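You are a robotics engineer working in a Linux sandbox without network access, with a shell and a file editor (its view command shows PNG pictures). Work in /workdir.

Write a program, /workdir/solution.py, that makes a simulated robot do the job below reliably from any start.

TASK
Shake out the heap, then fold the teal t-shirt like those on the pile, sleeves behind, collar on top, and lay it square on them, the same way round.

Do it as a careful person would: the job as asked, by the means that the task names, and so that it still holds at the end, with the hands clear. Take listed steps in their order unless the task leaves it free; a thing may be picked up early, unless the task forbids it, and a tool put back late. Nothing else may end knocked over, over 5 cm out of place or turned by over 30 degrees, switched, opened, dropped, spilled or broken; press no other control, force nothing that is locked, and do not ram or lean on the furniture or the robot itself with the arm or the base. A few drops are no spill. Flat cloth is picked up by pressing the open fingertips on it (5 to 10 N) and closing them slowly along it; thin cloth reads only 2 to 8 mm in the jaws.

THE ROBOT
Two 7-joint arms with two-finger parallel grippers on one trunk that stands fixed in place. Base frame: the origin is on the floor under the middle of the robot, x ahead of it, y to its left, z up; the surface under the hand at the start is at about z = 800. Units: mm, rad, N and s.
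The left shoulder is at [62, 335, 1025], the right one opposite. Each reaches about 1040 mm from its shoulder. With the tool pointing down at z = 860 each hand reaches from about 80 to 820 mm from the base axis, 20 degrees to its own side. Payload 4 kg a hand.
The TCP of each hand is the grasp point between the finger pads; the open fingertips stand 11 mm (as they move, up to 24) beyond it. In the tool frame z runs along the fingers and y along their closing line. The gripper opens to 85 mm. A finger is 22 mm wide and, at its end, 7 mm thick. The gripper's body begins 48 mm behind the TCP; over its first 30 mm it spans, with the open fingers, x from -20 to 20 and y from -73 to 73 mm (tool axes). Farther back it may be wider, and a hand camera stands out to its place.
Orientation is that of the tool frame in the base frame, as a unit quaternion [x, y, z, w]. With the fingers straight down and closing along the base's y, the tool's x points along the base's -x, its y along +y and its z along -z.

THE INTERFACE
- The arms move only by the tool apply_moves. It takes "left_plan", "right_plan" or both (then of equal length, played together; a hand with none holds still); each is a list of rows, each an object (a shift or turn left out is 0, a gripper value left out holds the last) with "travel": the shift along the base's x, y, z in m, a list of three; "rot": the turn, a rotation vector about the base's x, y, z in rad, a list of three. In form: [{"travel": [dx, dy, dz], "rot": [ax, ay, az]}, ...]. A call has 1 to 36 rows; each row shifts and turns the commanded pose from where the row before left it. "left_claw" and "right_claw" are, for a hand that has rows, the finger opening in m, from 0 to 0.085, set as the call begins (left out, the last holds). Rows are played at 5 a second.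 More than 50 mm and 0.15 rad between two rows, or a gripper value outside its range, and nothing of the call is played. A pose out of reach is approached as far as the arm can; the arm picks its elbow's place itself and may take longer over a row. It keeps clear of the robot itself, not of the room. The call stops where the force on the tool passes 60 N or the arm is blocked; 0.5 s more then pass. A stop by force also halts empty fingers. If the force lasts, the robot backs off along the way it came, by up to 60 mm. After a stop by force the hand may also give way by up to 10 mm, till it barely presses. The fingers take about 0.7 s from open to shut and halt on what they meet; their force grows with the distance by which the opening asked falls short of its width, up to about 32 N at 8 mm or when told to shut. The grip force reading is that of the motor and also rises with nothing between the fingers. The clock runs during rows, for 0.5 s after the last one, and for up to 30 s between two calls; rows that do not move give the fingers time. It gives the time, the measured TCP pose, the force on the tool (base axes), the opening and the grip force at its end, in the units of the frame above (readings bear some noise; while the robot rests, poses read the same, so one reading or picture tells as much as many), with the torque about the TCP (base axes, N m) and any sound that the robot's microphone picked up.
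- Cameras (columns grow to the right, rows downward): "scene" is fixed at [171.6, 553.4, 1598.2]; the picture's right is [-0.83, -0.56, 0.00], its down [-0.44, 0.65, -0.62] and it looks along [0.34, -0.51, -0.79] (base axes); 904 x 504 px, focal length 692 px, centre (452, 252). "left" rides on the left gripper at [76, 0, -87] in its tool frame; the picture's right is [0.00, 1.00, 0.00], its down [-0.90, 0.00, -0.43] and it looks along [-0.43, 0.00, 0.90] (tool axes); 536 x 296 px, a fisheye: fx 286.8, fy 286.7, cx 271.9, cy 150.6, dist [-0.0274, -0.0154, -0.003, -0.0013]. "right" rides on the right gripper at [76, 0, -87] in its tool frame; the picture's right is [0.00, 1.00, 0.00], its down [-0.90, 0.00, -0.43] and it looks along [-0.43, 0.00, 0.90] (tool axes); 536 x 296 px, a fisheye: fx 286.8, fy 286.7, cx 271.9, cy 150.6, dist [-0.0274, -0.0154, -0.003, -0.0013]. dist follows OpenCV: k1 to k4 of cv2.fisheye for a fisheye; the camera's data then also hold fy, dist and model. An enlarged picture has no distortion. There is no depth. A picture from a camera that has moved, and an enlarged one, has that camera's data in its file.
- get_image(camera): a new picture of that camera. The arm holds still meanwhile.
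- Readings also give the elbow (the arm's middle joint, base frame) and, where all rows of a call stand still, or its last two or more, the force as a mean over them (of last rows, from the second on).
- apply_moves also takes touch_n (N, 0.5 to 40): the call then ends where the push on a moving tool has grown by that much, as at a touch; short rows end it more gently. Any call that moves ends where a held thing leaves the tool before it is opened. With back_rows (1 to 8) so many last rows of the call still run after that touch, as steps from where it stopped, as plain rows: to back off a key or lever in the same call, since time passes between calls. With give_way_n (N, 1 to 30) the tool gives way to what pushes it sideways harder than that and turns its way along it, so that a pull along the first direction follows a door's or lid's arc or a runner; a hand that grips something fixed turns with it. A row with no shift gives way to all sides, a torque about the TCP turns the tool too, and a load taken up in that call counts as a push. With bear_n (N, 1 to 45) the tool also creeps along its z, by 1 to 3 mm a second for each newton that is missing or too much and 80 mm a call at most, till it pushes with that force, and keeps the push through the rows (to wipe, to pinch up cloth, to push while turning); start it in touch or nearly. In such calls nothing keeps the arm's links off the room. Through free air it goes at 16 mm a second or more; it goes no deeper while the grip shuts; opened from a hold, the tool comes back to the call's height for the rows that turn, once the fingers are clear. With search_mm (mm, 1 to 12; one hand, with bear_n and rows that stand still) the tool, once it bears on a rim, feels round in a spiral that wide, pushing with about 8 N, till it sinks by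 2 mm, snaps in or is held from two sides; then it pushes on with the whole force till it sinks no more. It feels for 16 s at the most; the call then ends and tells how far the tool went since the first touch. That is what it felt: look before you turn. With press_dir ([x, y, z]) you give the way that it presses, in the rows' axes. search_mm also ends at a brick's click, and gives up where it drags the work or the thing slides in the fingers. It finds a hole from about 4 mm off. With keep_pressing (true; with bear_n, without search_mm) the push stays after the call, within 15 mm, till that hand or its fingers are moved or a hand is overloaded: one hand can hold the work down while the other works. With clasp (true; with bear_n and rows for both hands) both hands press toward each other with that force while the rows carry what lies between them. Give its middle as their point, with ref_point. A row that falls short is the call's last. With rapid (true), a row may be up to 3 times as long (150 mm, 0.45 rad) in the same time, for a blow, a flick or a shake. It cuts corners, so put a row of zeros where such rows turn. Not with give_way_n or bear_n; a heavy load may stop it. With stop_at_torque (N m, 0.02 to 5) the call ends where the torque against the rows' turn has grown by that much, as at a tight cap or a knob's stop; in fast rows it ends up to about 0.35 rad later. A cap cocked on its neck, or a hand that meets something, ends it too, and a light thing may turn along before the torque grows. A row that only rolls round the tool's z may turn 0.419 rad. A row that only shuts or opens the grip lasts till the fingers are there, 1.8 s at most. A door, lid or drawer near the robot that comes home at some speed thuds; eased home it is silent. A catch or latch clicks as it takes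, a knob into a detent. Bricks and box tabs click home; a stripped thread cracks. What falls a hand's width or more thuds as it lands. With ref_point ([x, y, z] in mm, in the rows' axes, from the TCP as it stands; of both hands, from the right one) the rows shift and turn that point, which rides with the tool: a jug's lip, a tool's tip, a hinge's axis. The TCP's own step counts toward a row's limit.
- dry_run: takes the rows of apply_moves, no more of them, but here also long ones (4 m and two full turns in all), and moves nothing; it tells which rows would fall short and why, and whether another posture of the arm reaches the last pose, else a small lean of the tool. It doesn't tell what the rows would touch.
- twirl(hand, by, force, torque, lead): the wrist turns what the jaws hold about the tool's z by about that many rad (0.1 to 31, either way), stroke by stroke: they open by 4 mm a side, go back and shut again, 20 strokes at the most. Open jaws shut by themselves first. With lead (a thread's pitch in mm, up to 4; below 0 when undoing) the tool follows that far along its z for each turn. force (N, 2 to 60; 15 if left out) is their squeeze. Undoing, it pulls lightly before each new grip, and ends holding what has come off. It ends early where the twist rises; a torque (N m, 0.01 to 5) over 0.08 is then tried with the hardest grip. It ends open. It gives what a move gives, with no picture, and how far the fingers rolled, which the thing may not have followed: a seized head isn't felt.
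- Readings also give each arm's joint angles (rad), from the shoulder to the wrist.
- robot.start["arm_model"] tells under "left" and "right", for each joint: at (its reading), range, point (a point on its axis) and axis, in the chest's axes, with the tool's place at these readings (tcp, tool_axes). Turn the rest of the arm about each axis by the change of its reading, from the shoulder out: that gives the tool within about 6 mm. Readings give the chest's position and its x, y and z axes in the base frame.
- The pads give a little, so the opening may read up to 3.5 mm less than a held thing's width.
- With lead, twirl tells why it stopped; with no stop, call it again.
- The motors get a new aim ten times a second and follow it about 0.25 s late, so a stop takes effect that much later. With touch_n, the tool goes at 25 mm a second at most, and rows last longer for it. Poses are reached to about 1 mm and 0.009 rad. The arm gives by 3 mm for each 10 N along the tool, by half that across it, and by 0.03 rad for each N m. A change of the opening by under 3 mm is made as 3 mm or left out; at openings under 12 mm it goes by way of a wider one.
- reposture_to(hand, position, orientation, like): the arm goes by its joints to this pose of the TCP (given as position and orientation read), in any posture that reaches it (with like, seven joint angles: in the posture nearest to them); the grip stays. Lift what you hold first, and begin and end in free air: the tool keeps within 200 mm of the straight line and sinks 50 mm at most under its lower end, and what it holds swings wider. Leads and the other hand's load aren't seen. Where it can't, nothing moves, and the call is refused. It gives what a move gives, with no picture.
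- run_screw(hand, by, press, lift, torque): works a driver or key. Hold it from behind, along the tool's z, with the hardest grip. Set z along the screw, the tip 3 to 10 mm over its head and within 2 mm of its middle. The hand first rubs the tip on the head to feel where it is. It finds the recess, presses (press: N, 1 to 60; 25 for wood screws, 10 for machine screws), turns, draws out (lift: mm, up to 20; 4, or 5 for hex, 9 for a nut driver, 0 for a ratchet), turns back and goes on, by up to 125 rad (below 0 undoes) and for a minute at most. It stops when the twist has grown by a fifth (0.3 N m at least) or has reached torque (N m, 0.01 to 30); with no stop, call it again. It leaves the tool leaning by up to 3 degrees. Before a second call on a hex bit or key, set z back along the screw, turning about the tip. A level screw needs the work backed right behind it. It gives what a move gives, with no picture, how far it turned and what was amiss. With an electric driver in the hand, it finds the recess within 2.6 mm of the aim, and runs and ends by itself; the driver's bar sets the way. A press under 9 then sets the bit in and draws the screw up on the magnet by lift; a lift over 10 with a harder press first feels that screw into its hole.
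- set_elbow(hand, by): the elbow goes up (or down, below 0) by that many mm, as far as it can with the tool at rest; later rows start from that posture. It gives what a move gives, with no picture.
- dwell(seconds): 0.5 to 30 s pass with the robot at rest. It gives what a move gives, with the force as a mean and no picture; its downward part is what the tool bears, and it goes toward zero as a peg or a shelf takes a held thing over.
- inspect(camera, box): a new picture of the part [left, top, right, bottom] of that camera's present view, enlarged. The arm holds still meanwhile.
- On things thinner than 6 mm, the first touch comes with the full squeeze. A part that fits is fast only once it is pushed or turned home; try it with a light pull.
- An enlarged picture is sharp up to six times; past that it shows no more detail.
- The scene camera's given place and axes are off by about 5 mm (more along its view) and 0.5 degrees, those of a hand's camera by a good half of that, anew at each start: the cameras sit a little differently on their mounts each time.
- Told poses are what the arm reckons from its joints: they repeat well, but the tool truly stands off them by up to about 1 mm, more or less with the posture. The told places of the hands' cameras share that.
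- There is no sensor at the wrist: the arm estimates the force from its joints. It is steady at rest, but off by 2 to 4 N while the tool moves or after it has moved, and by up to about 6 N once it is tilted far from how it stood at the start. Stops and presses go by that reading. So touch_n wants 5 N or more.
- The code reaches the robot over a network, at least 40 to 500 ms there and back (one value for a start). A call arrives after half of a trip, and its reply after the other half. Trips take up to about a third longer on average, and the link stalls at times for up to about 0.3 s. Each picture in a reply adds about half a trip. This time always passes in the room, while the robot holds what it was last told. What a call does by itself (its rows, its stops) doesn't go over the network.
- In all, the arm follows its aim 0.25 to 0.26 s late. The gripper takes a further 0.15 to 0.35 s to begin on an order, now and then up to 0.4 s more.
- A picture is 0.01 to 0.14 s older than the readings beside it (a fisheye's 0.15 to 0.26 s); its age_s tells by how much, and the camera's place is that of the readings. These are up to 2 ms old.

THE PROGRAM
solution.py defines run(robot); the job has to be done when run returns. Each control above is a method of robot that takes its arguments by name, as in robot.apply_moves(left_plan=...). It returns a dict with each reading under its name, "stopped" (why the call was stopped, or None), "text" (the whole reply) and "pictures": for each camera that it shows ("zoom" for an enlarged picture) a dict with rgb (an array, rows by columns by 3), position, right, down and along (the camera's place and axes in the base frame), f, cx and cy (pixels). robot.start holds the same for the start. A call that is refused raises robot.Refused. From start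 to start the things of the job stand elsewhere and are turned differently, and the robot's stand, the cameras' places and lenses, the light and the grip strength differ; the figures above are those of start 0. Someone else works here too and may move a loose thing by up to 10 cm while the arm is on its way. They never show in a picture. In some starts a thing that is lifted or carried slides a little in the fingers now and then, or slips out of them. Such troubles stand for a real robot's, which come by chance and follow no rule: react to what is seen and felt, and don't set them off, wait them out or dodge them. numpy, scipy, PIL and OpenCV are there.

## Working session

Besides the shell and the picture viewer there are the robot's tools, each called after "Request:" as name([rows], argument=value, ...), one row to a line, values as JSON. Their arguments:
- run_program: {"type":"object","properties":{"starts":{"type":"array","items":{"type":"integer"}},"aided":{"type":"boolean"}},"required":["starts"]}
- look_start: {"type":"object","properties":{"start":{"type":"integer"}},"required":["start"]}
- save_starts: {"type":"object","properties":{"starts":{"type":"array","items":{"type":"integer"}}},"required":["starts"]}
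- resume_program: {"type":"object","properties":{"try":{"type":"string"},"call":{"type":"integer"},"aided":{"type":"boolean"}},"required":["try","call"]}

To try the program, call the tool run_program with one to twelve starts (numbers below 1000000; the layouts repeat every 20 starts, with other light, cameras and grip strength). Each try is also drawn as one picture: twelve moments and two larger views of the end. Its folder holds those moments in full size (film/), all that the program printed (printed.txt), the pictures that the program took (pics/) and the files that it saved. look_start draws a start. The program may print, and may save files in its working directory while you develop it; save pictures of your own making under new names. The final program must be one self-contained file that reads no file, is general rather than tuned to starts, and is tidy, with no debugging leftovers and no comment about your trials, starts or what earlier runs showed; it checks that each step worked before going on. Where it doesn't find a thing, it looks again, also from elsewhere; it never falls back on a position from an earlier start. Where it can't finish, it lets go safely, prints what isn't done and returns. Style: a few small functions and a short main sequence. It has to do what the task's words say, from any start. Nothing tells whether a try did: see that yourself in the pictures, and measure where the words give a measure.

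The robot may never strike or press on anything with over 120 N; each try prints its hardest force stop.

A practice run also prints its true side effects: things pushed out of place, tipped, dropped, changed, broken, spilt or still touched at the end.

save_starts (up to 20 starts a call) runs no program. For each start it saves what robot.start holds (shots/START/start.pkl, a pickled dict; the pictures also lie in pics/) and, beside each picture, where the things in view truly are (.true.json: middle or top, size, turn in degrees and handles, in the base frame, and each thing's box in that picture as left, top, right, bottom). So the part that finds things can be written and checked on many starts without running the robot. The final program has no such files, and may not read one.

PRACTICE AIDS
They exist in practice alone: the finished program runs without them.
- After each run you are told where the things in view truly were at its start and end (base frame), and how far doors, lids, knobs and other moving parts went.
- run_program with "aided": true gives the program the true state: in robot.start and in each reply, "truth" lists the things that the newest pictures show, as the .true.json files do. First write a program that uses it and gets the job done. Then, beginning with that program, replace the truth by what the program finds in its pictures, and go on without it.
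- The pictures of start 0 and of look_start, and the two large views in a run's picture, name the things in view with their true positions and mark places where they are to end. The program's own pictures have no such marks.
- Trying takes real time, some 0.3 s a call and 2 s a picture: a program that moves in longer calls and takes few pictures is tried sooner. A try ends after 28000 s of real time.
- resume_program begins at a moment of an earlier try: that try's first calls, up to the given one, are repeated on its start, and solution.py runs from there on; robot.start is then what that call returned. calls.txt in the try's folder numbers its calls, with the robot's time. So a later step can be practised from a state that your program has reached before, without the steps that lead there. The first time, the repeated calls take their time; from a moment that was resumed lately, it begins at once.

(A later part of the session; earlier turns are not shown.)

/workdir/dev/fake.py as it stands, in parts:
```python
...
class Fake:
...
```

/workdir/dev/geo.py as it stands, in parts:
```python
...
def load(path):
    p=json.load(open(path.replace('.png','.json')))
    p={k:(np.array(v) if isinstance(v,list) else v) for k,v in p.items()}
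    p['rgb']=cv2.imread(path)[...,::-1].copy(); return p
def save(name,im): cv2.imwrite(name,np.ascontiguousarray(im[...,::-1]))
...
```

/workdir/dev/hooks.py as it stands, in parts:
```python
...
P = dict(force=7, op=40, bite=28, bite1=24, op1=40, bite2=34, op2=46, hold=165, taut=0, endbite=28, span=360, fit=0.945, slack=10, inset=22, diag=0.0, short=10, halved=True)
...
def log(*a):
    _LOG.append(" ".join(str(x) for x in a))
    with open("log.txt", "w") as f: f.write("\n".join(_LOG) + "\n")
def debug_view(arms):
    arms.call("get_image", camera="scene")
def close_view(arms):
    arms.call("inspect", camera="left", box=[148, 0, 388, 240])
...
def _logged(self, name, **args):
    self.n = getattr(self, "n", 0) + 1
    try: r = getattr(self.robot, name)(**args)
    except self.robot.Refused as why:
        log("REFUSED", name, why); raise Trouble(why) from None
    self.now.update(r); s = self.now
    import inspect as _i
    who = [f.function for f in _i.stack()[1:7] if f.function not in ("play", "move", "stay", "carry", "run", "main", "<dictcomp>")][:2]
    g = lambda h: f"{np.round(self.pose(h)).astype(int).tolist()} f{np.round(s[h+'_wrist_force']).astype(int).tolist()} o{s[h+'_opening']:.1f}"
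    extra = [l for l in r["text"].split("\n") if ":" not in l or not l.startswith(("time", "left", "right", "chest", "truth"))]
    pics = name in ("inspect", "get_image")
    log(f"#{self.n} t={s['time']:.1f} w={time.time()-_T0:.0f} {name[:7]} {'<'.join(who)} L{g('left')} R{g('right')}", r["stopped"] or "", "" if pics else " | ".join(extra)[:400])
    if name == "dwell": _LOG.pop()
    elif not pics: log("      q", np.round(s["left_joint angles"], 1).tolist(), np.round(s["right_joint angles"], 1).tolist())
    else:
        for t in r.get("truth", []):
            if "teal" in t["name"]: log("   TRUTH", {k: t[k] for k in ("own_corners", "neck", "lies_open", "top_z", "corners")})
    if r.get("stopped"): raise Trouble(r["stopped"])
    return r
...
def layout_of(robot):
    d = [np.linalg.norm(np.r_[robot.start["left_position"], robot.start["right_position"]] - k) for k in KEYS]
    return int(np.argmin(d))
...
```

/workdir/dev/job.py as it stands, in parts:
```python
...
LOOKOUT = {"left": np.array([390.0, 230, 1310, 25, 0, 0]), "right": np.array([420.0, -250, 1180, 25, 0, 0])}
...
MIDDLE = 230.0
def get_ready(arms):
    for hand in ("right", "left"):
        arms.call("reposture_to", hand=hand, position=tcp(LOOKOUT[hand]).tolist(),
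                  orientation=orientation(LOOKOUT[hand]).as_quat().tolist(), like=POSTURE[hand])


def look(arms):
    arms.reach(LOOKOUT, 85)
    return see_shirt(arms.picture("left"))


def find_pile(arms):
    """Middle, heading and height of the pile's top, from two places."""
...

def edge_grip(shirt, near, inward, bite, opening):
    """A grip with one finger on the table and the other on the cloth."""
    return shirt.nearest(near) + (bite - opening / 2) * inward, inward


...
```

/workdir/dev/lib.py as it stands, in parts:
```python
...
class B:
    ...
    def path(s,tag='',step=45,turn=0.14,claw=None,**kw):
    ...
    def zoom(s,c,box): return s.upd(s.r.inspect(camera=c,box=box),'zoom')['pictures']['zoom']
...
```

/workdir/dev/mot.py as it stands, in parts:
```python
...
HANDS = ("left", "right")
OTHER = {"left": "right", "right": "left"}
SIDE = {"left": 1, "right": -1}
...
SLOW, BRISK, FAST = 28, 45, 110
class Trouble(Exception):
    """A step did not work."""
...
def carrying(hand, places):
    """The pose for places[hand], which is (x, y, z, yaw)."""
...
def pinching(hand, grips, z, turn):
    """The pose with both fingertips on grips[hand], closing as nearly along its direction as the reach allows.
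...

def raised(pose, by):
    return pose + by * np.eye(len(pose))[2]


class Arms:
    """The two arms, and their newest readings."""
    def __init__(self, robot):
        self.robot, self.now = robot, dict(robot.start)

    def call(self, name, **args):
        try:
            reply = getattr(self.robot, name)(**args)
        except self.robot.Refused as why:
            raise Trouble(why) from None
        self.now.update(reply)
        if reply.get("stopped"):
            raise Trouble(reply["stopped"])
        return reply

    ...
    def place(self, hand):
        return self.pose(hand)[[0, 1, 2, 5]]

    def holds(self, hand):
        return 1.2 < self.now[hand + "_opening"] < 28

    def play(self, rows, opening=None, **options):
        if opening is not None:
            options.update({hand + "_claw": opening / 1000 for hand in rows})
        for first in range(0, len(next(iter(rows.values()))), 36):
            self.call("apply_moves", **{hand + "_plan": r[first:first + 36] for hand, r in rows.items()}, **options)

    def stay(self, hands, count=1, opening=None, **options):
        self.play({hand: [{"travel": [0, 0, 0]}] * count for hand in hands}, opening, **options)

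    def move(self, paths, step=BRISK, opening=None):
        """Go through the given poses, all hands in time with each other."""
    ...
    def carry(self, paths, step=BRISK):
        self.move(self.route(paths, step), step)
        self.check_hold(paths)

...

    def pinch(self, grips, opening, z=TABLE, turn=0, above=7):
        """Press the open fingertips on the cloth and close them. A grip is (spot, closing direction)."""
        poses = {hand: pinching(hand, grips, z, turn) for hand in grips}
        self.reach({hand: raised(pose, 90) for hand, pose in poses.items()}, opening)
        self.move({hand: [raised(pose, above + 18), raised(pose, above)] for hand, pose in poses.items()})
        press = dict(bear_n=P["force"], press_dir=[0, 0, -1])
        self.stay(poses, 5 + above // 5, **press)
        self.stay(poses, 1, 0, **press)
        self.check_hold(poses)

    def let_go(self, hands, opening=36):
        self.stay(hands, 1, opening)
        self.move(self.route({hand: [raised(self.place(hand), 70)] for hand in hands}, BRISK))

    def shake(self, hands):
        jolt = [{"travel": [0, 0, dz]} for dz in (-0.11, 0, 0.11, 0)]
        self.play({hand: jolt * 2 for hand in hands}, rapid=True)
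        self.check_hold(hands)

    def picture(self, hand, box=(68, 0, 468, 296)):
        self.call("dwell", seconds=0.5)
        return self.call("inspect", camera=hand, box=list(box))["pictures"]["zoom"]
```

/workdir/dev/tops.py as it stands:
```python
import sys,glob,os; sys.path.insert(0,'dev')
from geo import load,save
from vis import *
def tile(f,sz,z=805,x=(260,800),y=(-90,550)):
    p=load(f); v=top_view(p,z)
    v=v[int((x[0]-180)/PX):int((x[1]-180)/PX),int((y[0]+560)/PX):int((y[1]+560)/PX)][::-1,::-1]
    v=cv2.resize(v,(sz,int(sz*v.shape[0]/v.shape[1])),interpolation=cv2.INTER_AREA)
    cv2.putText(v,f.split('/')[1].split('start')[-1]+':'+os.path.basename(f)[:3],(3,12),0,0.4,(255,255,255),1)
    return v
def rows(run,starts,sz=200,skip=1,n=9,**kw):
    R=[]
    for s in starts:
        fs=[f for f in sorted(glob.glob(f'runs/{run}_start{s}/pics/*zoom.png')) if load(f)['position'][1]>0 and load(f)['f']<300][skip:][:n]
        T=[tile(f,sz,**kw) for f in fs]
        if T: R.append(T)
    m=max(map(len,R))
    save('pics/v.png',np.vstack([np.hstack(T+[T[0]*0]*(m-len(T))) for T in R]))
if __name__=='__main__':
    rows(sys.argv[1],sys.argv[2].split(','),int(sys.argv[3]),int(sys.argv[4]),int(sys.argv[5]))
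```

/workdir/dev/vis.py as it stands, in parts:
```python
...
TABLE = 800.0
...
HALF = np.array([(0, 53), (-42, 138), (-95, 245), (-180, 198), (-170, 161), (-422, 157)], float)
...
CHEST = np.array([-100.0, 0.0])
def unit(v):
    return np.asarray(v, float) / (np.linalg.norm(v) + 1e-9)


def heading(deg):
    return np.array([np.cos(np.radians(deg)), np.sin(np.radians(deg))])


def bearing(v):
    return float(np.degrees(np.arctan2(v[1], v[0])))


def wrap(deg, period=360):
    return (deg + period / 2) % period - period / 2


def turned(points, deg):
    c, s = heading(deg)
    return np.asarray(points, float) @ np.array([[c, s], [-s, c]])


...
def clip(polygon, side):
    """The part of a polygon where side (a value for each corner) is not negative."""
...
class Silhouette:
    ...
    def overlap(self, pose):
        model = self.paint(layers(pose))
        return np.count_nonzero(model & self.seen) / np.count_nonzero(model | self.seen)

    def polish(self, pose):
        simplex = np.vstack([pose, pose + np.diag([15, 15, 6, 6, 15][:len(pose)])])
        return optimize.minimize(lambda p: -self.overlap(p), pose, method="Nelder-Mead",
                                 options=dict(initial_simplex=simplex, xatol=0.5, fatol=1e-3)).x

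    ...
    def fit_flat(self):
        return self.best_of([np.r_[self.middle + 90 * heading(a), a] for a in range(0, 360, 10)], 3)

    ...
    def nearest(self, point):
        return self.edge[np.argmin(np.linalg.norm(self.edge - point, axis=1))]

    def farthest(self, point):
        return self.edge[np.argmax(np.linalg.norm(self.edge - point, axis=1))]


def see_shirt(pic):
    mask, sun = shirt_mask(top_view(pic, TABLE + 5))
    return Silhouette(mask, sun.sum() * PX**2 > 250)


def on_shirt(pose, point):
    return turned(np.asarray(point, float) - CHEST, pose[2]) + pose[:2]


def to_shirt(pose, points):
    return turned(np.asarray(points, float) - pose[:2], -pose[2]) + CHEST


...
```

View /workdir/pics/v.png

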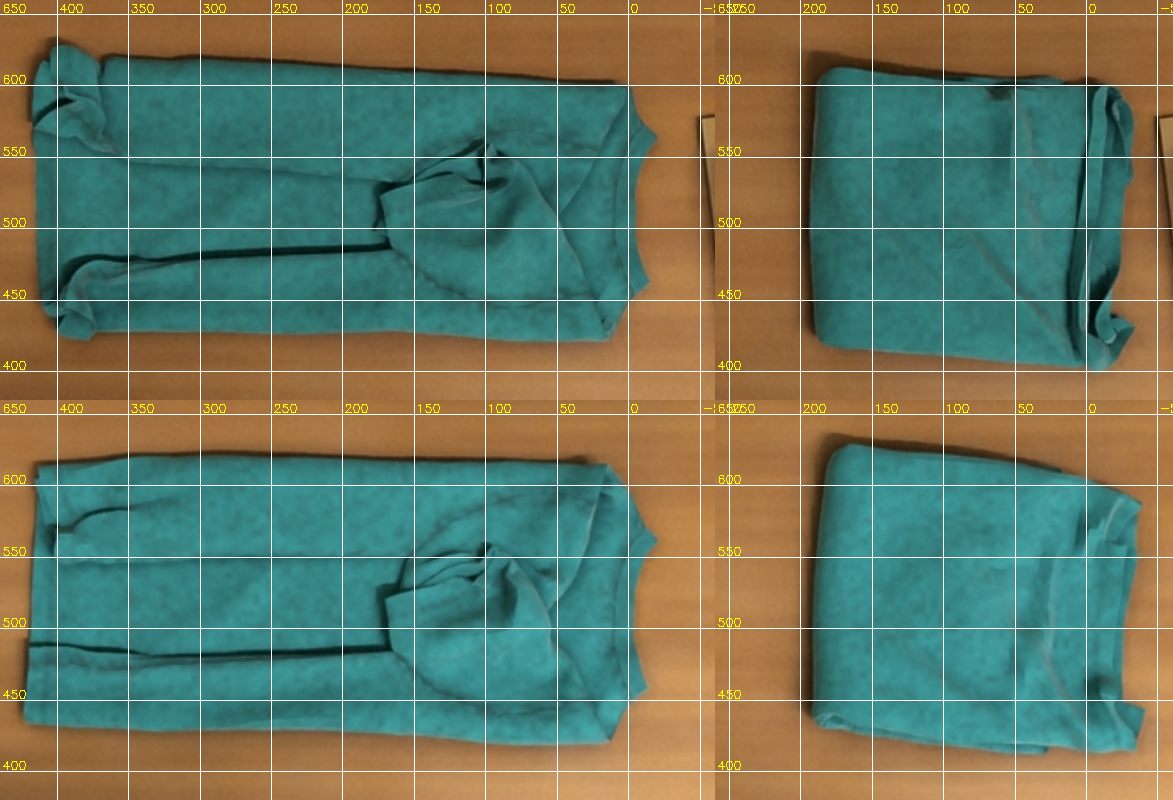

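```bash
cd /workdir && python3 - <<'E'
s=open('dev/mot.py').read()
s=s.replace('''        self.robot, self.now = robot, dict(robot.start)
''','''        self.robot, self.now, self.shut = robot, dict(robot.start), set()
''')
s=s.replace('''        if reply.get("stopped"):
            raise''','''        if reply.get("stopped") and "touch_n" not in args:
            raise''')
s=s.replace('''return 1.2 < self.now[hand + "_opening"] < 28''','''return hand in self.shut and self.now[hand + "_opening"] > 1.2''')
s=s.replace('''for hand in rows})
        for first''','''for hand in rows})
            self.shut = self.shut - set(rows) if opening else self.shut | set(rows)
        for first''')
s=s.replace('''z=TABLE, turn=0, above=7):''','''turn=0, above=7, roll=0):''').replace('''        poses = {hand: pinching(hand, grips, z, turn) for hand in grips}
''','''        poses = {hand: pinching(hand, grips, TABLE, turn) + np.r_[0, 0, 0, roll * grips[hand][1], 0] for hand in grips}
''')
s=s.replace('''def raised(pose''','''def within_reach(grips):
    try:
        return all(pinching(hand, grips, TABLE, 0) is not None for hand in grips)
    except Trouble:
        return False


def raised(pose''')
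open('dev/mot.py','w').write(s)

s=open('dev/hooks.py').read()
s=s.replace('if r.get("stopped"): raise Trouble(r["stopped"])','''if s["time"] > P["cap"]: raise RuntimeError("time cap")
    if r.get("stopped") and "touch_n" not in args: raise Trouble(r["stopped"])''')
import re
s=re.sub(r'P = dict\(.*\)','P = dict(cap=400, force=7, op=40, bite=28, bite1=24, bite2=36, op2=46, hold=165, taut=0, fit=0.945, slack=32, inset=20, diag=0.0, roll=0, wipe=0, length=229, end_u=56)',s,1)
open('dev/hooks.py','w').write(s)

s=open('dev/job.py').read()
head=s[:s.index('def edge_grip')]
body='''def edge_grip(shirt, near, inward, bite=28):
    """A grip with one finger on the table and the other that far in on the cloth."""
    return shirt.nearest(near) + (bite - P["op"] / 2) * inward, inward


def corner_grip(shirt, corner):
    return edge_grip(shirt, corner, unit(shirt.points[np.linalg.norm(shirt.points - corner, axis=1) < 50].mean(0) - corner))


def end_grip(shirt, hand, origin):
    """A grip on the point farthest from the origin that the hand reaches."""
    for corner in shirt.by_distance(origin)[::3]:
        grips = {hand: corner_grip(shirt, corner)}
        if within_reach(grips):
            return grips
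    raise Trouble("the shirt is out of reach")


def slant(left, right):
    """The turn of the line between the hands: 0 with the left one on the left, 90 with it in front of the right one."""
    return wrap(bearing(left - right) - 90)


def between(arms):
    left, right = arms.pose("left")[:3], arms.pose("right")[:3]
    return (left + right) / 2, np.linalg.norm(left - right), slant(left, right)


def carry_pair(arms, span, stations, step=BRISK):
    """Carry with both hands through stations (x, y, z, slant). The grips turn with the line between them."""
    middle, _, turn = between(arms)
    track = [np.r_[middle, turn]]
    for station in stations:
        track += list(np.linspace(track[-1], station, int(abs(station[3] - track[-1][3]) / 15) + 2)[1:])
    arms.carry({hand: [np.r_[s[:2] + turned((0, SIDE[hand] * span / 2), s[3]), s[2], arms.pose(hand)[5] + s[3] - turn] for s in track[1:]]
                for hand in HANDS}, step)


def hoist(arms, span):
    (x, y, z), _, turn = between(arms)
    carry_pair(arms, span, [(x + (470 - x) / 4, y + (MIDDLE - y) / 4, z + 110, turn), (470, MIDDLE, 1130, turn / 2), (440, MIDDLE, 1300, 0)], 80)


def stretch(arms):
    """Draw the hands apart till the cloth between them is taut; gives the span to carry it with."""
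    count = int(np.clip((520 - between(arms)[1]) / 20, 1, 9))
    before = between(arms)[1]
    arms.play({hand: [{"travel": [0, 0.01 * SIDE[hand], 0]}] * count for hand in HANDS}, touch_n=5)
    log("STRETCH", round(before), round(between(arms)[1]), arms.now["left_wrist_force"], arms.now["right_wrist_force"])
    return between(arms)[1] - 12


def shake_and_lay(arms, depth):
    """Shake what both hands hold and lay it down away from the robot. It hangs down by about that depth."""
    hoist(arms, between(arms)[1])
    span = stretch(arms)
    carry_pair(arms, span, [(430, MIDDLE, 1300, 0)])
    arms.shake(HANDS)
    near, far = 530 - 0.62 * depth, 590 + 0.35 * depth
    carry_pair(arms, span, [(near + share * (far - near), MIDDLE, 812 + height * depth, 0) for share, height in ((0, 0.95), (0.35, 0.55), (0.7, 0.2), (1, 0))])
    arms.let_go(HANDS)


def hang_and_drag(arms, hand, depth=490):
    """Shake the shirt by the one point that the hand holds, and draw it out on the table towards that hand's side."""
    side, other = SIDE[hand], OTHER[hand]
    at = lambda y, z: (480, MIDDLE + side * y, z, 0)
    arms.reach({other: carrying(other, {other: (380, 570, 1200, 0) if other == "left" else (420, -200, 1150, 0)})})
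    x, y, z, yaw = arms.place(hand)
    arms.carry({hand: [(min(x, 560), (y + MIDDLE) / 2, max(z, 1100), yaw / 2), at(30, 1400)]}, 90)
    arms.shake([hand])
    arms.carry({hand: [at(-170, TABLE + depth), at(30, TABLE + 0.47 * depth), at(240, 850)]}, 70)


def shake_out(arms, shirt):
    """Hang the shirt by its lowest end, hand after hand, till two opposite corners are held; lay it down by them."""
    hand, depths = "right", (490, 490)
    if shirt.area < 45000:
        pose = pinching(hand, {hand: (shirt.middle, np.array([0, 1]))}, TABLE + 42, 0)
        arms.reach({hand: raised(pose, 130)}, 60)
        arms.move({hand: [pose]})
        arms.stay([hand], 1, 0)
        depths = (320, 490, 490)
    if not arms.holds(hand):
        arms.pinch(end_grip(shirt, hand, shirt.middle), P["op"])
    for depth in depths:
        if arms.holds(OTHER[hand]):
            arms.let_go([OTHER[hand]])
        hang_and_drag(arms, hand, depth)
        hand = OTHER[hand]
        arms.reach({hand: np.array([390.0, MIDDLE + SIDE[hand] * 150, 1250, 25, 0, 0])}, 85)
        arms.pinch(end_grip(see_shirt(arms.picture(hand)), hand, arms.pose(OTHER[hand])[:2]), P["op"])
        log("SPAN", round(between(arms)[1]), arms.now[hand + "_opening"])
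    shake_and_lay(arms, 320)


def pinch_pair(arms, grips, goal, **options):
    """Pinch with both hands (left, right), ready to turn to the goal's slant."""
    arms.pinch(dict(zip(HANDS, grips)), P["op"], turn=goal - slant(grips[0][0], grips[1][0]), **options)


def feasible(grips, most=100):
    return abs(slant(grips[0][0], grips[1][0])) < most and within_reach(dict(zip(HANDS, grips)))


def loose_corners(shirt):
    """For a shirt that lies doubled along its far side: grips on its freest corner and on one end of that side."""
    ends = [shirt.edge[np.argmax(shirt.edge @ (1, 0.7 * side))] for side in (1, -1)]
    inward = unit(turned(ends[0] - ends[1], 90))
    for corner in shirt.by_distance(shirt.middle):
        if (corner - ends[0]) @ inward > 150:
            for end in sorted(ends, key=lambda end: np.linalg.norm(end - corner)):
                grips = [corner_grip(shirt, point) for point in sorted((corner, end), key=lambda point: -point[1])]
                if np.linalg.norm(end - corner) > 190 and feasible(grips):
                    return grips
            return None


def edge_corners(shirt, pose):
    """For a shirt that lies open: grips on the hem or on one side by which it will come down on its face."""
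    hems, sleeves = ([corner_grip(shirt, shirt.tip(pose, HALF[i] * (1, side))) for side in (1, -1)] for i in (5, 2))
    for grips in (hems, [hems[0], sleeves[0]], [sleeves[1], hems[1]]):
        grips = grips if shirt.face_up == (turned(grips[0][0] - grips[1][0], -90) @ (shirt.middle - grips[0][0]) > 0) else grips[::-1]
        if feasible(grips):
            return grips


def shoulder_grips(shirt, pose):
    return [edge_grip(shirt, on_shirt(pose, (np.interp(P["hold"], HALF[:3, 1], HALF[:3, 0]), side * P["hold"])),
                      turned(unit((-1, -0.45 * side)), pose[2]), P["bite"]) for side in (-1, 1)]


def spread(arms, grips):
    """Shake the shirt by its shoulders and lay it flat with the collar to the right."""
    pinch_pair(arms, grips, 90)
    log("SHOULDERS", arms.now["left_opening"], arms.now["right_opening"])
    span = 2 * P["hold"] - 0.8 * P["bite"] + P["taut"]
    hoist(arms, span)
    arms.shake(HANDS)
    carry_pair(arms, span, [(490, 310, 1240, 45), (525, 420, 1170, 90)], 60)
    carry_pair(arms, span, [(525, 240, 960, 90), (525, 110, 840, 90), (525, 60, 808, 90)])
    arms.let_go(HANDS, P["op"])


def lay_flat(arms):
    """Work on the shirt till it lies flat on its face with the collar to the right."""
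    doubled = spreads = 0
    for _ in range(14):
        shirt = look(arms)
        pose = shirt.fit_flat()
        fit = shirt.overlap(pose)
        log("FIT", int(shirt.area), shirt.face_up, round(fit, 3), np.round(pose))
        if fit > P["fit"] - 0.01 * spreads and not shirt.face_up and abs(wrap(pose[2] + 90)) < 8:
            return shirt, pose
        if fit > 0.87 and not shirt.face_up and feasible(shoulder_grips(shirt, pose), 110):
            log("OP spread")
            spread(arms, shoulder_grips(shirt, pose))
            spreads += 1
            continue
        grips = edge_corners(shirt, pose) if fit > 0.77 else loose_corners(shirt) if doubled and shirt.area > 60000 else None
        if grips:
            log("OP corners", np.round([g[0] for g in grips]).tolist())
            pinch_pair(arms, grips, 0)
            log("CORNERS", arms.now["left_opening"], arms.now["right_opening"])
            shake_and_lay(arms, 450)
            doubled = max(doubled - 1, 0)
        else:
            log("OP shake_out")
            shake_out(arms, shirt)
            doubled = 2
    raise Trouble("the shirt will not lie flat")


def fold_over(arms, direction, lengths, rise, height):
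    """Take each grip by its length along the direction, in an arc, and let go."""
    paths = {}
    for hand, length in lengths.items():
        start = arms.place(hand)
        paths[hand] = [start + np.r_[direction * length * (1 - np.cos(a)) / 2, rise * a / np.pi + height * length / 2 * np.sin(a), 0]
                       for a in np.linspace(0, np.pi, 9)[1:]]
    arms.carry(paths)
    arms.let_go(HANDS, 28)


def side_edge(shirt, pose, side, stations=(-115, -350)):
    """How far out from the middle line the shirt's edge lies on one side, at the chest and near the hem."""
    along, across = to_shirt(pose, shirt.points).T
    return np.array([np.median([np.max(side * across[abs(along - a) < 5], initial=0) for a in range(mid - 40, mid + 41, 10)]) for mid in stations])


def fold_side(arms, shirt, pose, side, creases):
    inward = turned((0, -side), pose[2])
    grips = {"right": edge_grip(shirt, on_shirt(pose, (-112, side * 238)), inward, P["bite"]),
             "left": edge_grip(shirt, on_shirt(pose, (-385, side * 157)), inward, P["bite1"])}
    arms.pinch(grips, P["op"])
    lengths = {hand: 2 * (side * to_shirt(pose, arms.pose(hand)[:2])[1] - crease) - P["slack"] for hand, crease in zip(("right", "left"), creases)}
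    log("FOLD", side, np.round(creases), np.round(list(lengths.values())), arms.now["left_opening"], arms.now["right_opening"])
    fold_over(arms, inward, lengths, 10, 0.7)


def squared(shirt, pose, stations):
    """The pose moved onto the middle line and the top of a shirt that is folded to a strip."""
    off = (side_edge(shirt, pose, 1, stations) - side_edge(shirt, pose, -1, stations)) / 2
    slope, offset = np.polyfit(stations, off, 1)
    pose = np.r_[on_shirt(pose, (CHEST[0], offset + slope * CHEST[0])), pose[2] + np.degrees(np.arctan(slope))]
    return np.r_[pose[:2] + to_shirt(pose, shirt.edge)[:, 0].max() * heading(pose[2]), pose[2]]


def end_grips(shirt, pose, end, station, bite, opening, diag=0):
    """Grips on the two corners at the collar's end (1) or the other end (-1): the far one first."""
    along, across = to_shirt(pose, shirt.points).T
    grips = []
    for side in (1, -1):
        out = side * (side_edge(shirt, pose, side, [station])[0] - P["inset"] * (1 - 0.7 * diag))
        edge = end * np.max(end * along[abs(across - out) < 6])
        inward = turned(unit((-end, -diag * side)), pose[2])
        grips.append((on_shirt(pose, (edge, out)) + (bite - opening / 2) * inward, inward))
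    return grips


def fold_hem(arms, shirt, pose):
    arms.pinch(dict(zip(HANDS, end_grips(shirt, pose, -1, -350, P["bite"], P["op"]))), P["op"])
    total = np.ptp(to_shirt(pose, shirt.edge)[:, 0])
    goal = total - 2 * P["length"] - P["bite"] - 10
    lengths = {hand: goal - to_shirt(pose, arms.pose(hand)[:2])[0] for hand in HANDS}
    log("HEM", round(total), np.round(list(lengths.values())), arms.now["left_opening"], arms.now["right_opening"])
    fold_over(arms, heading(pose[2]), lengths, 16, 0.65)


def lay_on_pile(arms, shirt, pose, pile):
    centre, turn, top = pile
    bite, opening = (P["bite2"], P["op2"])
    grips = end_grips(shirt, pose, 1, -70, bite, opening, P["diag"])[::-1]
    arms.pinch(dict(zip(HANDS, grips)), opening, turn=-90, above=20, roll=P["roll"])
    log("PICK", arms.now["left_opening"], arms.now["right_opening"])
    held = [spot + opening / 2 * inward for spot, inward in grips]
    span, reach = np.linalg.norm(held[0] - held[1]), -to_shirt(pose, np.mean(held, 0))[0] + 10
    length = np.ptp(to_shirt(pose, shirt.edge)[:, 0])
    log("BUNDLE", round(length), round(span), round(reach))
    (x, y, z), _, now = between(arms)
    at = lambda ahead, up: (*(centre + ahead * heading(turn)), top + up, turn)
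    carry_pair(arms, span, [(x, y + 40, z + 90, now), (x - 20, y + 110, z + 190, now), (x - 40, y + 120, z + 300, now)])
    debug_view(arms)
    hang, end = length - reach + 10, length / 2 - reach
    carry_pair(arms, span, [(440, 60, top + hang + 70, turn), at(-length / 2 - 10, hang + 50)])
    debug_view(arms)
    carry_pair(arms, span, [at(end - (1 - share) * (hang + 5), 16 + height * (hang - 16)) for share, height in ((0, 1), (0.35, 0.78), (0.7, 0.45), (0.92, 0.15), (1, 0))], SLOW)
    arms.stay(HANDS, 1, 36)
    if P["wipe"]:
        arms.move({hand: [arms.pose(hand) + np.r_[P["wipe"] * heading(turn), 4, 0, 0, 0]] for hand in HANDS}, 15)
    arms.let_go(HANDS)


def put_down(arms):
    """Empty the hands over the table, whatever has gone wrong."""
    high = [hand for hand in HANDS if arms.holds(hand) and (arms.pose(hand)[2] > TABLE + 40 or arms.pose(hand)[1] < -20)]
    arms.let_go([hand for hand in HANDS if hand not in high[-1:]])
    if high:
        hang_and_drag(arms, high[-1])
        arms.let_go(high[-1:])


def fold_and_stack(arms):
    shirt, pose = lay_flat(arms)
    close_view(arms)
    fold_side(arms, shirt, pose, 1, (94, 94))
    shirt = look(arms); close_view(arms)
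    pose = shirt.polish(np.r_[pose, pose[2] + 90, 94])[:3]
    log("EDGE", np.round(pose), np.round(side_edge(shirt, pose, 1)), np.round(side_edge(shirt, pose, -1)))
    fold_side(arms, shirt, pose, -1, np.clip(189 - side_edge(shirt, pose, 1), 84, 104))
    shirt = look(arms); close_view(arms)
    pose = squared(shirt, pose, (-115, -350))
    log("EDGE", np.round(pose), np.round(side_edge(shirt, pose, 1)), np.round(side_edge(shirt, pose, -1)))
    fold_hem(arms, shirt, pose)
    pile = find_pile(arms)
    shirt = look(arms); close_view(arms)
    pose = squared(shirt, pose, (-70, -160))
    log("EDGE", np.round(pose), np.round(side_edge(shirt, pose, 1, (-70, -160))))
    lay_on_pile(arms, shirt, pose, pile)
    arms.reach({"left": LOOKOUT["left"], "right": np.r_[pile[0] - (22, 0), LOOKOUT["right"][2:]]}, 85)
    arms.picture("right", (168, 30, 368, 230))
    debug_view(arms)


def main(arms):
    get_ready(arms)
    for attempt in range(3):
        try:
            return fold_and_stack(arms)
        except Trouble as why:
            log("TROUBLE", why)
            put_down(arms)
'''
open('dev/job.py','w').write(head+body)
s=open('dev/vis.py').read()
s=s.replace('''    def farthest(self, point):
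        return self.edge[np.argmax(np.linalg.norm(self.edge - point, axis=1))]''','''    def by_distance(self, point):
        return self.edge[np.argsort(-np.linalg.norm(self.edge - point, axis=1))]

    def tip(self, pose, corner):
        """The point of the edge that stands out most near a corner of the outline."""
        where = on_shirt(pose, corner)
        near = self.edge[np.linalg.norm(self.edge - self.nearest(where), axis=1) < 45]
        return near[np.argmax(near @ unit(where - self.middle))]''')
open('dev/vis.py','w').write(s)
E
cat > dev/e6.py <<'E'

def run(robot):
    k=ORDER.index(layout_of(robot))
    P.update(diag=[0.0,1.0][k%2], roll=[0,12][(k//2)%2], **[dict(bite2=34,op2=44,wipe=0),dict(bite2=44,op2=54,wipe=30),dict(bite2=34,op2=44,wipe=30)][k//4])
    log(k,P)
    try: main(Arms(robot))
    except Exception: log(traceback.format_exc())
ORDER=[1,0,2,3,4,5,11,6,13,7,8,14]
E
cat dev/vis.py dev/mot.py dev/job.py dev/hooks.py dev/e6.py > solution.py
cat > dev/t4.py <<'E'
import sys,glob,os; sys.path.insert(0,'dev'); sys.path.insert(0,'.')
from geo import load,save
from fake import Fake
from solution import *
import solution
solution.log=lambda *a: None
from tops import tile
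T=[]
for n in '007_start1/pics/056 007_start0/pics/055 007_start2/pics/053 007_start4/pics/098 007_start4/pics/155 007_start6/pics/102 007_start8/pics/100 007_start9/pics/055 007_start2/pics/260 007_start2/pics/275 007_start2/pics/327 007_start2/pics/347 007_start2/pics/360 007_start10/pics/163 007_start10/pics/178 007_start10/pics/193 007_start10/pics/233 007_start10/pics/247'.split():
    f=f'runs/{n}_zoom.png'; s=see_shirt(load(f)); pose=s.fit_flat(); fit=s.overlap(pose)
    g=edge_corners(s,pose) if fit>0.77 else loose_corners(s)
    v=tile(f,300); sc=300/640
    msg='none'
    if g:
        for (p,d),c in zip(g,[(255,0,0),(255,255,255)]):
            q=lambda p:(int((550-p[1])*sc),int((800-p[0])*sc)); cv2.line(v,q(p-20*d),q(p+20*d),c,2)
        arms=Arms(Fake(1)); get_ready(arms)
        try: pinch_pair(arms,g,0); shake_and_lay(arms,450); look(arms); msg='ok'
        except Trouble as e: msg=str(e)
    cv2.putText(v,f'{fit:.2f} {msg}',(3,245),0,0.45,(255,255,255),1); T.append(v)
save('pics/v.png',np.vstack([np.hstack(T[i:i+6]) for i in range(0,len(T),6)]))
arms=Arms(Fake(1)); get_ready(arms)
ld=lambda n: see_shirt(load(f'runs/007_start1/pics/{n}_zoom.png'))
shake_out(arms,ld('005') if os.path.exists('runs/007_start1/pics/005_zoom.png') else see_shirt(load(sorted(glob.glob('runs/007_start1/pics/*zoom.png'))[0]))); look(arms)
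s=ld('073'); pose=s.fit_flat(); spread(arms,shoulder_grips(s,pose)); look(arms); print(pose)
fold_side(arms,s,pose,1,(94,94)); look(arms); s=ld('086'); pose=s.polish(np.r_[pose,pose[2]+90,94]); print(pose); pose=pose[:3]; print(side_edge(s,pose,1),side_edge(s,pose,-1))
s=ld('099'); pose=squared(s,pose,(-115,-350)); print(pose,side_edge(s,pose,1),side_edge(s,pose,-1)); fold_hem(arms,s,pose); print(arms.pose('left')); look(arms)
s=ld('112'); pose=squared(s,pose,(-70,-160)); print(pose)
for d in (0,1):
    P.update(diag=d,roll=12,wipe=30)
    for c in ((455,-168),(455,-320)): lay_on_pile(arms,s,pose,(np.array(c),7,848)); print(np.round(arms.pose('left')),np.round(arms.pose('right'))); look(arms)
E
python3 dev/t4.py
```

```text
<stdin>:30: DeprecationWarning: 'count' is passed as positional argument
Traceback (most recent call last):
  File "/workdir/dev/t4.py", line 18, in <module>
    try: pinch_pair(arms,g,0); shake_and_lay(arms,450); look(arms); msg='ok'
                                                        ~~~~^^^^^^
  File "/workdir/solution.py", line 390, in look
    return see_shirt(arms.picture("left"))
                     ~~~~~~~~~~~~^^^^^^^^
  File "/workdir/solution.py", line 373, in picture
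    self.call("dwell", seconds=0.5)
    ~~~~~~~~~^^^^^^^^^^^^^^^^^^^^^^
  File "/workdir/solution.py", line 724, in _logged
    if name == "dwell": _LOG.pop()
                        ~~~~~~~~^^
IndexError: pop from empty list
```

View /workdir/pics/v.png

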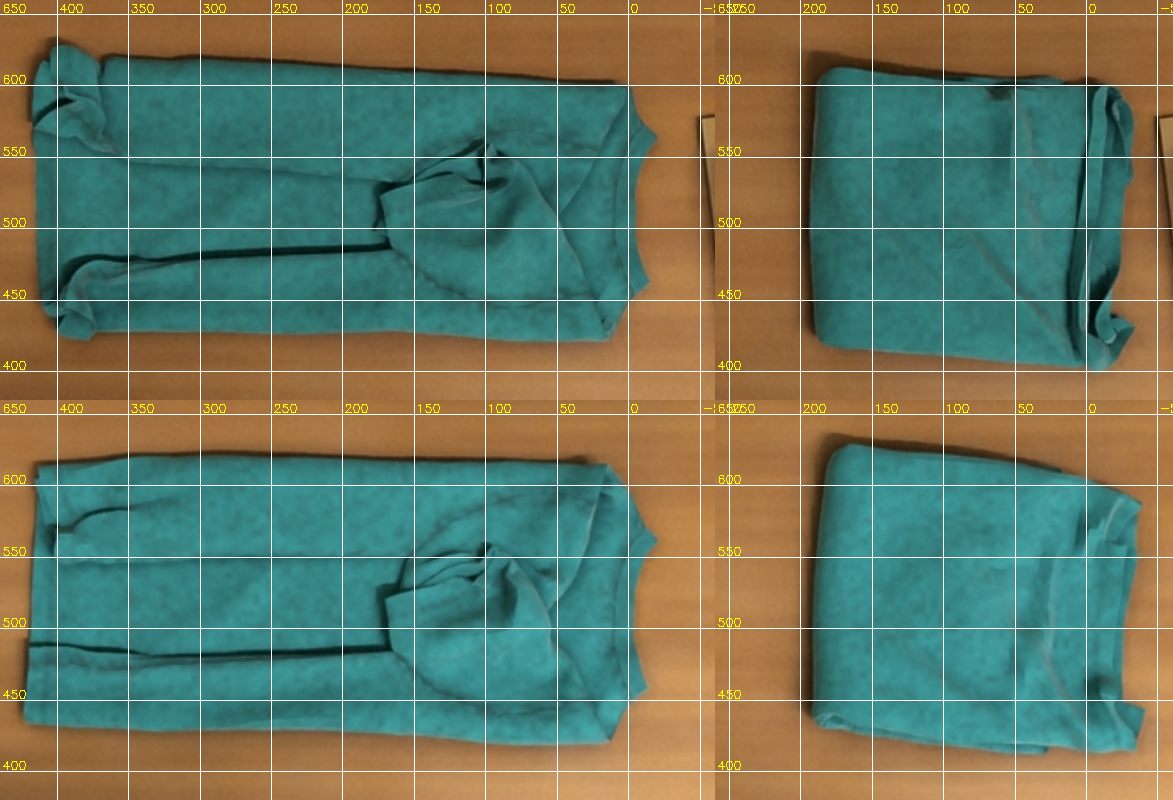

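```bash
cd /workdir && ls && ls dev && wc -l dev/*.py && cat dev/vis.py
```

```text
dev
pics
runs
shots
solution.py
start0
e1.py
e2.py
e3.py
e4.py
e5.py
e6.py
fake.py
geo.py
hooks.py
job.py
kin.py
lib.py
lib2.py
mot.py
sheet.py
sol007.py
t1.py
t2.py
t3.py
t4.py
tops.py
vis.py
   14 dev/e1.py
   42 dev/e2.py
   30 dev/e3.py
    6 dev/e4.py
   38 dev/e5.py
    8 dev/e6.py
   27 dev/fake.py
   47 dev/geo.py
   37 dev/hooks.py
  325 dev/job.py
   28 dev/kin.py
   47 dev/lib.py
   46 dev/lib2.py
  192 dev/mot.py
   14 dev/sheet.py
  664 dev/sol007.py
   12 dev/t1.py
   13 dev/t2.py
    9 dev/t3.py
   31 dev/t4.py
   19 dev/tops.py
  182 dev/vis.py
 1831 total
import numpy as np, cv2
from scipy import ndimage, optimize
from scipy.spatial.transform import Rotation

# ---------------------------------------------------------------- seeing
TABLE = 800.0
PX = 2.0
GRID = np.stack(np.meshgrid(np.arange(180, 960, PX), np.arange(-560, 660, PX), indexing="ij"), -1)
ON_TABLE = GRID[..., 0] > 290
HALF = np.array([(0, 53), (-42, 138), (-95, 245), (-180, 198), (-170, 161), (-422, 157)], float)
OUTLINE = np.vstack([[(-18, 0)], HALF, HALF[::-1] * (1, -1)])
CHEST = np.array([-100.0, 0.0])


def unit(v):
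    return np.asarray(v, float) / (np.linalg.norm(v) + 1e-9)


def heading(deg):
    return np.array([np.cos(np.radians(deg)), np.sin(np.radians(deg))])


def bearing(v):
    return float(np.degrees(np.arctan2(v[1], v[0])))


def wrap(deg, period=360):
    return (deg + period / 2) % period - period / 2


def turned(points, deg):
    c, s = heading(deg)
    return np.asarray(points, float) @ np.array([[c, s], [-s, c]])


def top_view(pic, z):
    d = np.dstack([GRID, np.full(GRID.shape[:2], z)]) - pic["position"]
    depth = np.maximum(d @ pic["along"], 1.0)
    u = pic["cx"] + pic["f"] * (d @ pic["right"]) / depth
    v = pic["cy"] + pic["f"] * (d @ pic["down"]) / depth
    return cv2.remap(pic["rgb"], u.astype(np.float32) - 0.5, v.astype(np.float32) - 0.5, cv2.INTER_LINEAR)


def biggest(mask):
    labels, n = ndimage.label(mask)
    return labels == 1 + np.argmax(np.bincount(labels.ravel())[1:]) if n else mask


def disc(mm):
    n = int(mm / PX) | 1
    return cv2.getStructuringElement(cv2.MORPH_ELLIPSE, (n, n))


def shirt_mask(view):
    hue, sat, val = np.moveaxis(cv2.cvtColor(view, cv2.COLOR_RGB2HSV).astype(int), -1, 0)
    teal = (hue > 62) & (hue < 103) & (sat > 60) & (val > 18)
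    teal = cv2.morphologyEx(teal.astype(np.uint8), cv2.MORPH_OPEN, disc(6))
    body = ndimage.binary_fill_holes(biggest(cv2.morphologyEx(teal, cv2.MORPH_CLOSE, disc(10)) > 0))
    return body, body & (teal == 0) & (hue > 15) & (hue < 40) & (sat > 120)


def rim(mask):
    contour = max(cv2.findContours(mask.astype(np.uint8), cv2.RETR_EXTERNAL, cv2.CHAIN_APPROX_NONE)[0], key=len)
    return GRID[contour[:, 0, 1], contour[:, 0, 0]]


def clip(polygon, side):
    """The part of a polygon where side (a value for each corner) is not negative."""
    out = []
    for i in range(len(polygon)):
        if (side[i - 1] < 0) != (side[i] < 0):
            out.append(polygon[i - 1] + (polygon[i] - polygon[i - 1]) * side[i - 1] / (side[i - 1] - side[i]))
        if side[i] >= 0:
            out.append(polygon[i])
    return np.array(out).reshape(-1, 2)


def paint(polygons, shape, origin, px):
    canvas = np.zeros(shape, np.uint8)
    for polygon in polygons:
        if len(polygon) > 2:
            cv2.fillPoly(canvas, [np.round((polygon - origin)[:, ::-1] / px * 16).astype(np.int32)], 1, shift=4)
    return canvas


def layers(pose):
    """Outline of a shirt at (x, y, turn), with what lies beyond a crease (normal, offset) folded over."""
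    outline = turned(OUTLINE - CHEST, pose[2]) + pose[:2]
    if len(pose) == 3:
        return [outline]
    normal = heading(pose[3])
    beyond = (outline - pose[:2]) @ normal - pose[4]
    flap = clip(outline, beyond)
    return [clip(outline, -beyond), flap - 2 * np.outer((flap - pose[:2]) @ normal - pose[4], normal)]


class Silhouette:
    """What is seen of the shirt from above, and how well an outline lies on it."""
    PX, SIZE = 4.0, (220, 220)

    def __init__(self, mask, face_up):
        self.points, self.edge, self.face_up = GRID[mask], rim(mask), face_up
        self.middle, self.area = self.points.mean(0), mask.sum() * PX**2
        self.origin = self.middle - self.PX * self.SIZE[0] / 2
        self.seen = self.paint([self.edge])

    def paint(self, polygons):
        return paint(polygons, self.SIZE, self.origin, self.PX)

    def overlap(self, pose):
        model = self.paint(layers(pose))
        return np.count_nonzero(model & self.seen) / np.count_nonzero(model | self.seen)

    def polish(self, pose):
        simplex = np.vstack([pose, pose + np.diag([15, 15, 6, 6, 15][:len(pose)])])
        return optimize.minimize(lambda p: -self.overlap(p), pose, method="Nelder-Mead",
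                                 options=dict(initial_simplex=simplex, xatol=0.5, fatol=1e-3)).x

    def best_of(self, guesses, count):
        return max((self.polish(p) for p in sorted(guesses, key=self.overlap)[-count:]), key=self.overlap)

    def fit_flat(self):
        return self.best_of([np.r_[self.middle + 90 * heading(a), a] for a in range(0, 360, 10)], 3)

    def fit_creased(self):
        hull = cv2.approxPolyDP(cv2.convexHull(self.edge.astype(np.float32)), 14, True)[:, 0].astype(float)
        guesses = []
        for a, b in sorted(zip(hull, np.roll(hull, 1, 0)), key=lambda s: -np.linalg.norm(s[0] - s[1]))[:3]:
            normal = unit(turned(b - a, 90))
            normal *= np.sign((a - self.middle) @ normal)
            opened = self.paint([self.edge, self.edge - 2 * np.outer((self.edge - a) @ normal, normal)])
            for angle in range(0, 360, 10):
                outline = turned(OUTLINE - CHEST, angle)
                stamp = paint([outline], tuple((np.ptp(outline, axis=0) / self.PX + 2).astype(int)), outline.min(0), self.PX)
                match = cv2.matchTemplate(opened, stamp, cv2.TM_CCORR)
                chest = self.origin + self.PX * np.array(np.unravel_index(match.argmax(), match.shape)) - outline.min(0)
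                guesses.append(np.r_[chest, angle, bearing(normal), abs((a - chest) @ normal)])
        return self.best_of(guesses, 7)

    def nearest(self, point):
        return self.edge[np.argmin(np.linalg.norm(self.edge - point, axis=1))]

    def by_distance(self, point):
        return self.edge[np.argsort(-np.linalg.norm(self.edge - point, axis=1))]

    def tip(self, pose, corner):
        """The point of the edge that stands out most near a corner of the outline."""
        where = on_shirt(pose, corner)
        near = self.edge[np.linalg.norm(self.edge - self.nearest(where), axis=1) < 45]
        return near[np.argmax(near @ unit(where - self.middle))]


def see_shirt(pic):
    mask, sun = shirt_mask(top_view(pic, TABLE + 5))
    return Silhouette(mask, sun.sum() * PX**2 > 250)


def on_shirt(pose, point):
    return turned(np.asarray(point, float) - CHEST, pose[2]) + pose[:2]


def to_shirt(pose, points):
    return turned(np.asarray(points, float) - pose[:2], -pose[2]) + CHEST


def pile_face(pic, z):
    """Middle, heading and size of the top shirt of the pile, taken to lie at height z."""
    hue, sat, val = np.moveaxis(cv2.cvtColor(top_view(pic, z), cv2.COLOR_RGB2HSV).astype(int), -1, 0)
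    red = cv2.morphologyEx((((hue < 7) | (hue > 168)) & (sat > 110) & (val > 40) & ON_TABLE).astype(np.uint8), cv2.MORPH_OPEN, disc(6))
    face = ndimage.binary_fill_holes(biggest(cv2.morphologyEx(red, cv2.MORPH_CLOSE, disc(14)) > 0))
    if face.sum() * PX**2 < 25000:
        return None
    inner = ndimage.binary_erosion(face, iterations=3)
    lettering, sun = inner & (sat < 0.6 * np.median(sat[face])), biggest(inner & (hue > 15) & (hue < 40) & (sat > 120))
    if not (lettering.any() and sun.any()):
        return None
    middle, size, turn = cv2.minAreaRect(rim(face).astype(np.float32))
    if size[0] < size[1]:
        size, turn = size[::-1], turn + 90
    if (middle - GRID[lettering].mean(0)) @ heading(turn) < 0:
        turn += 180
    return np.array(middle), wrap(turn), np.array(size) + PX, GRID[sun].mean(0)
```

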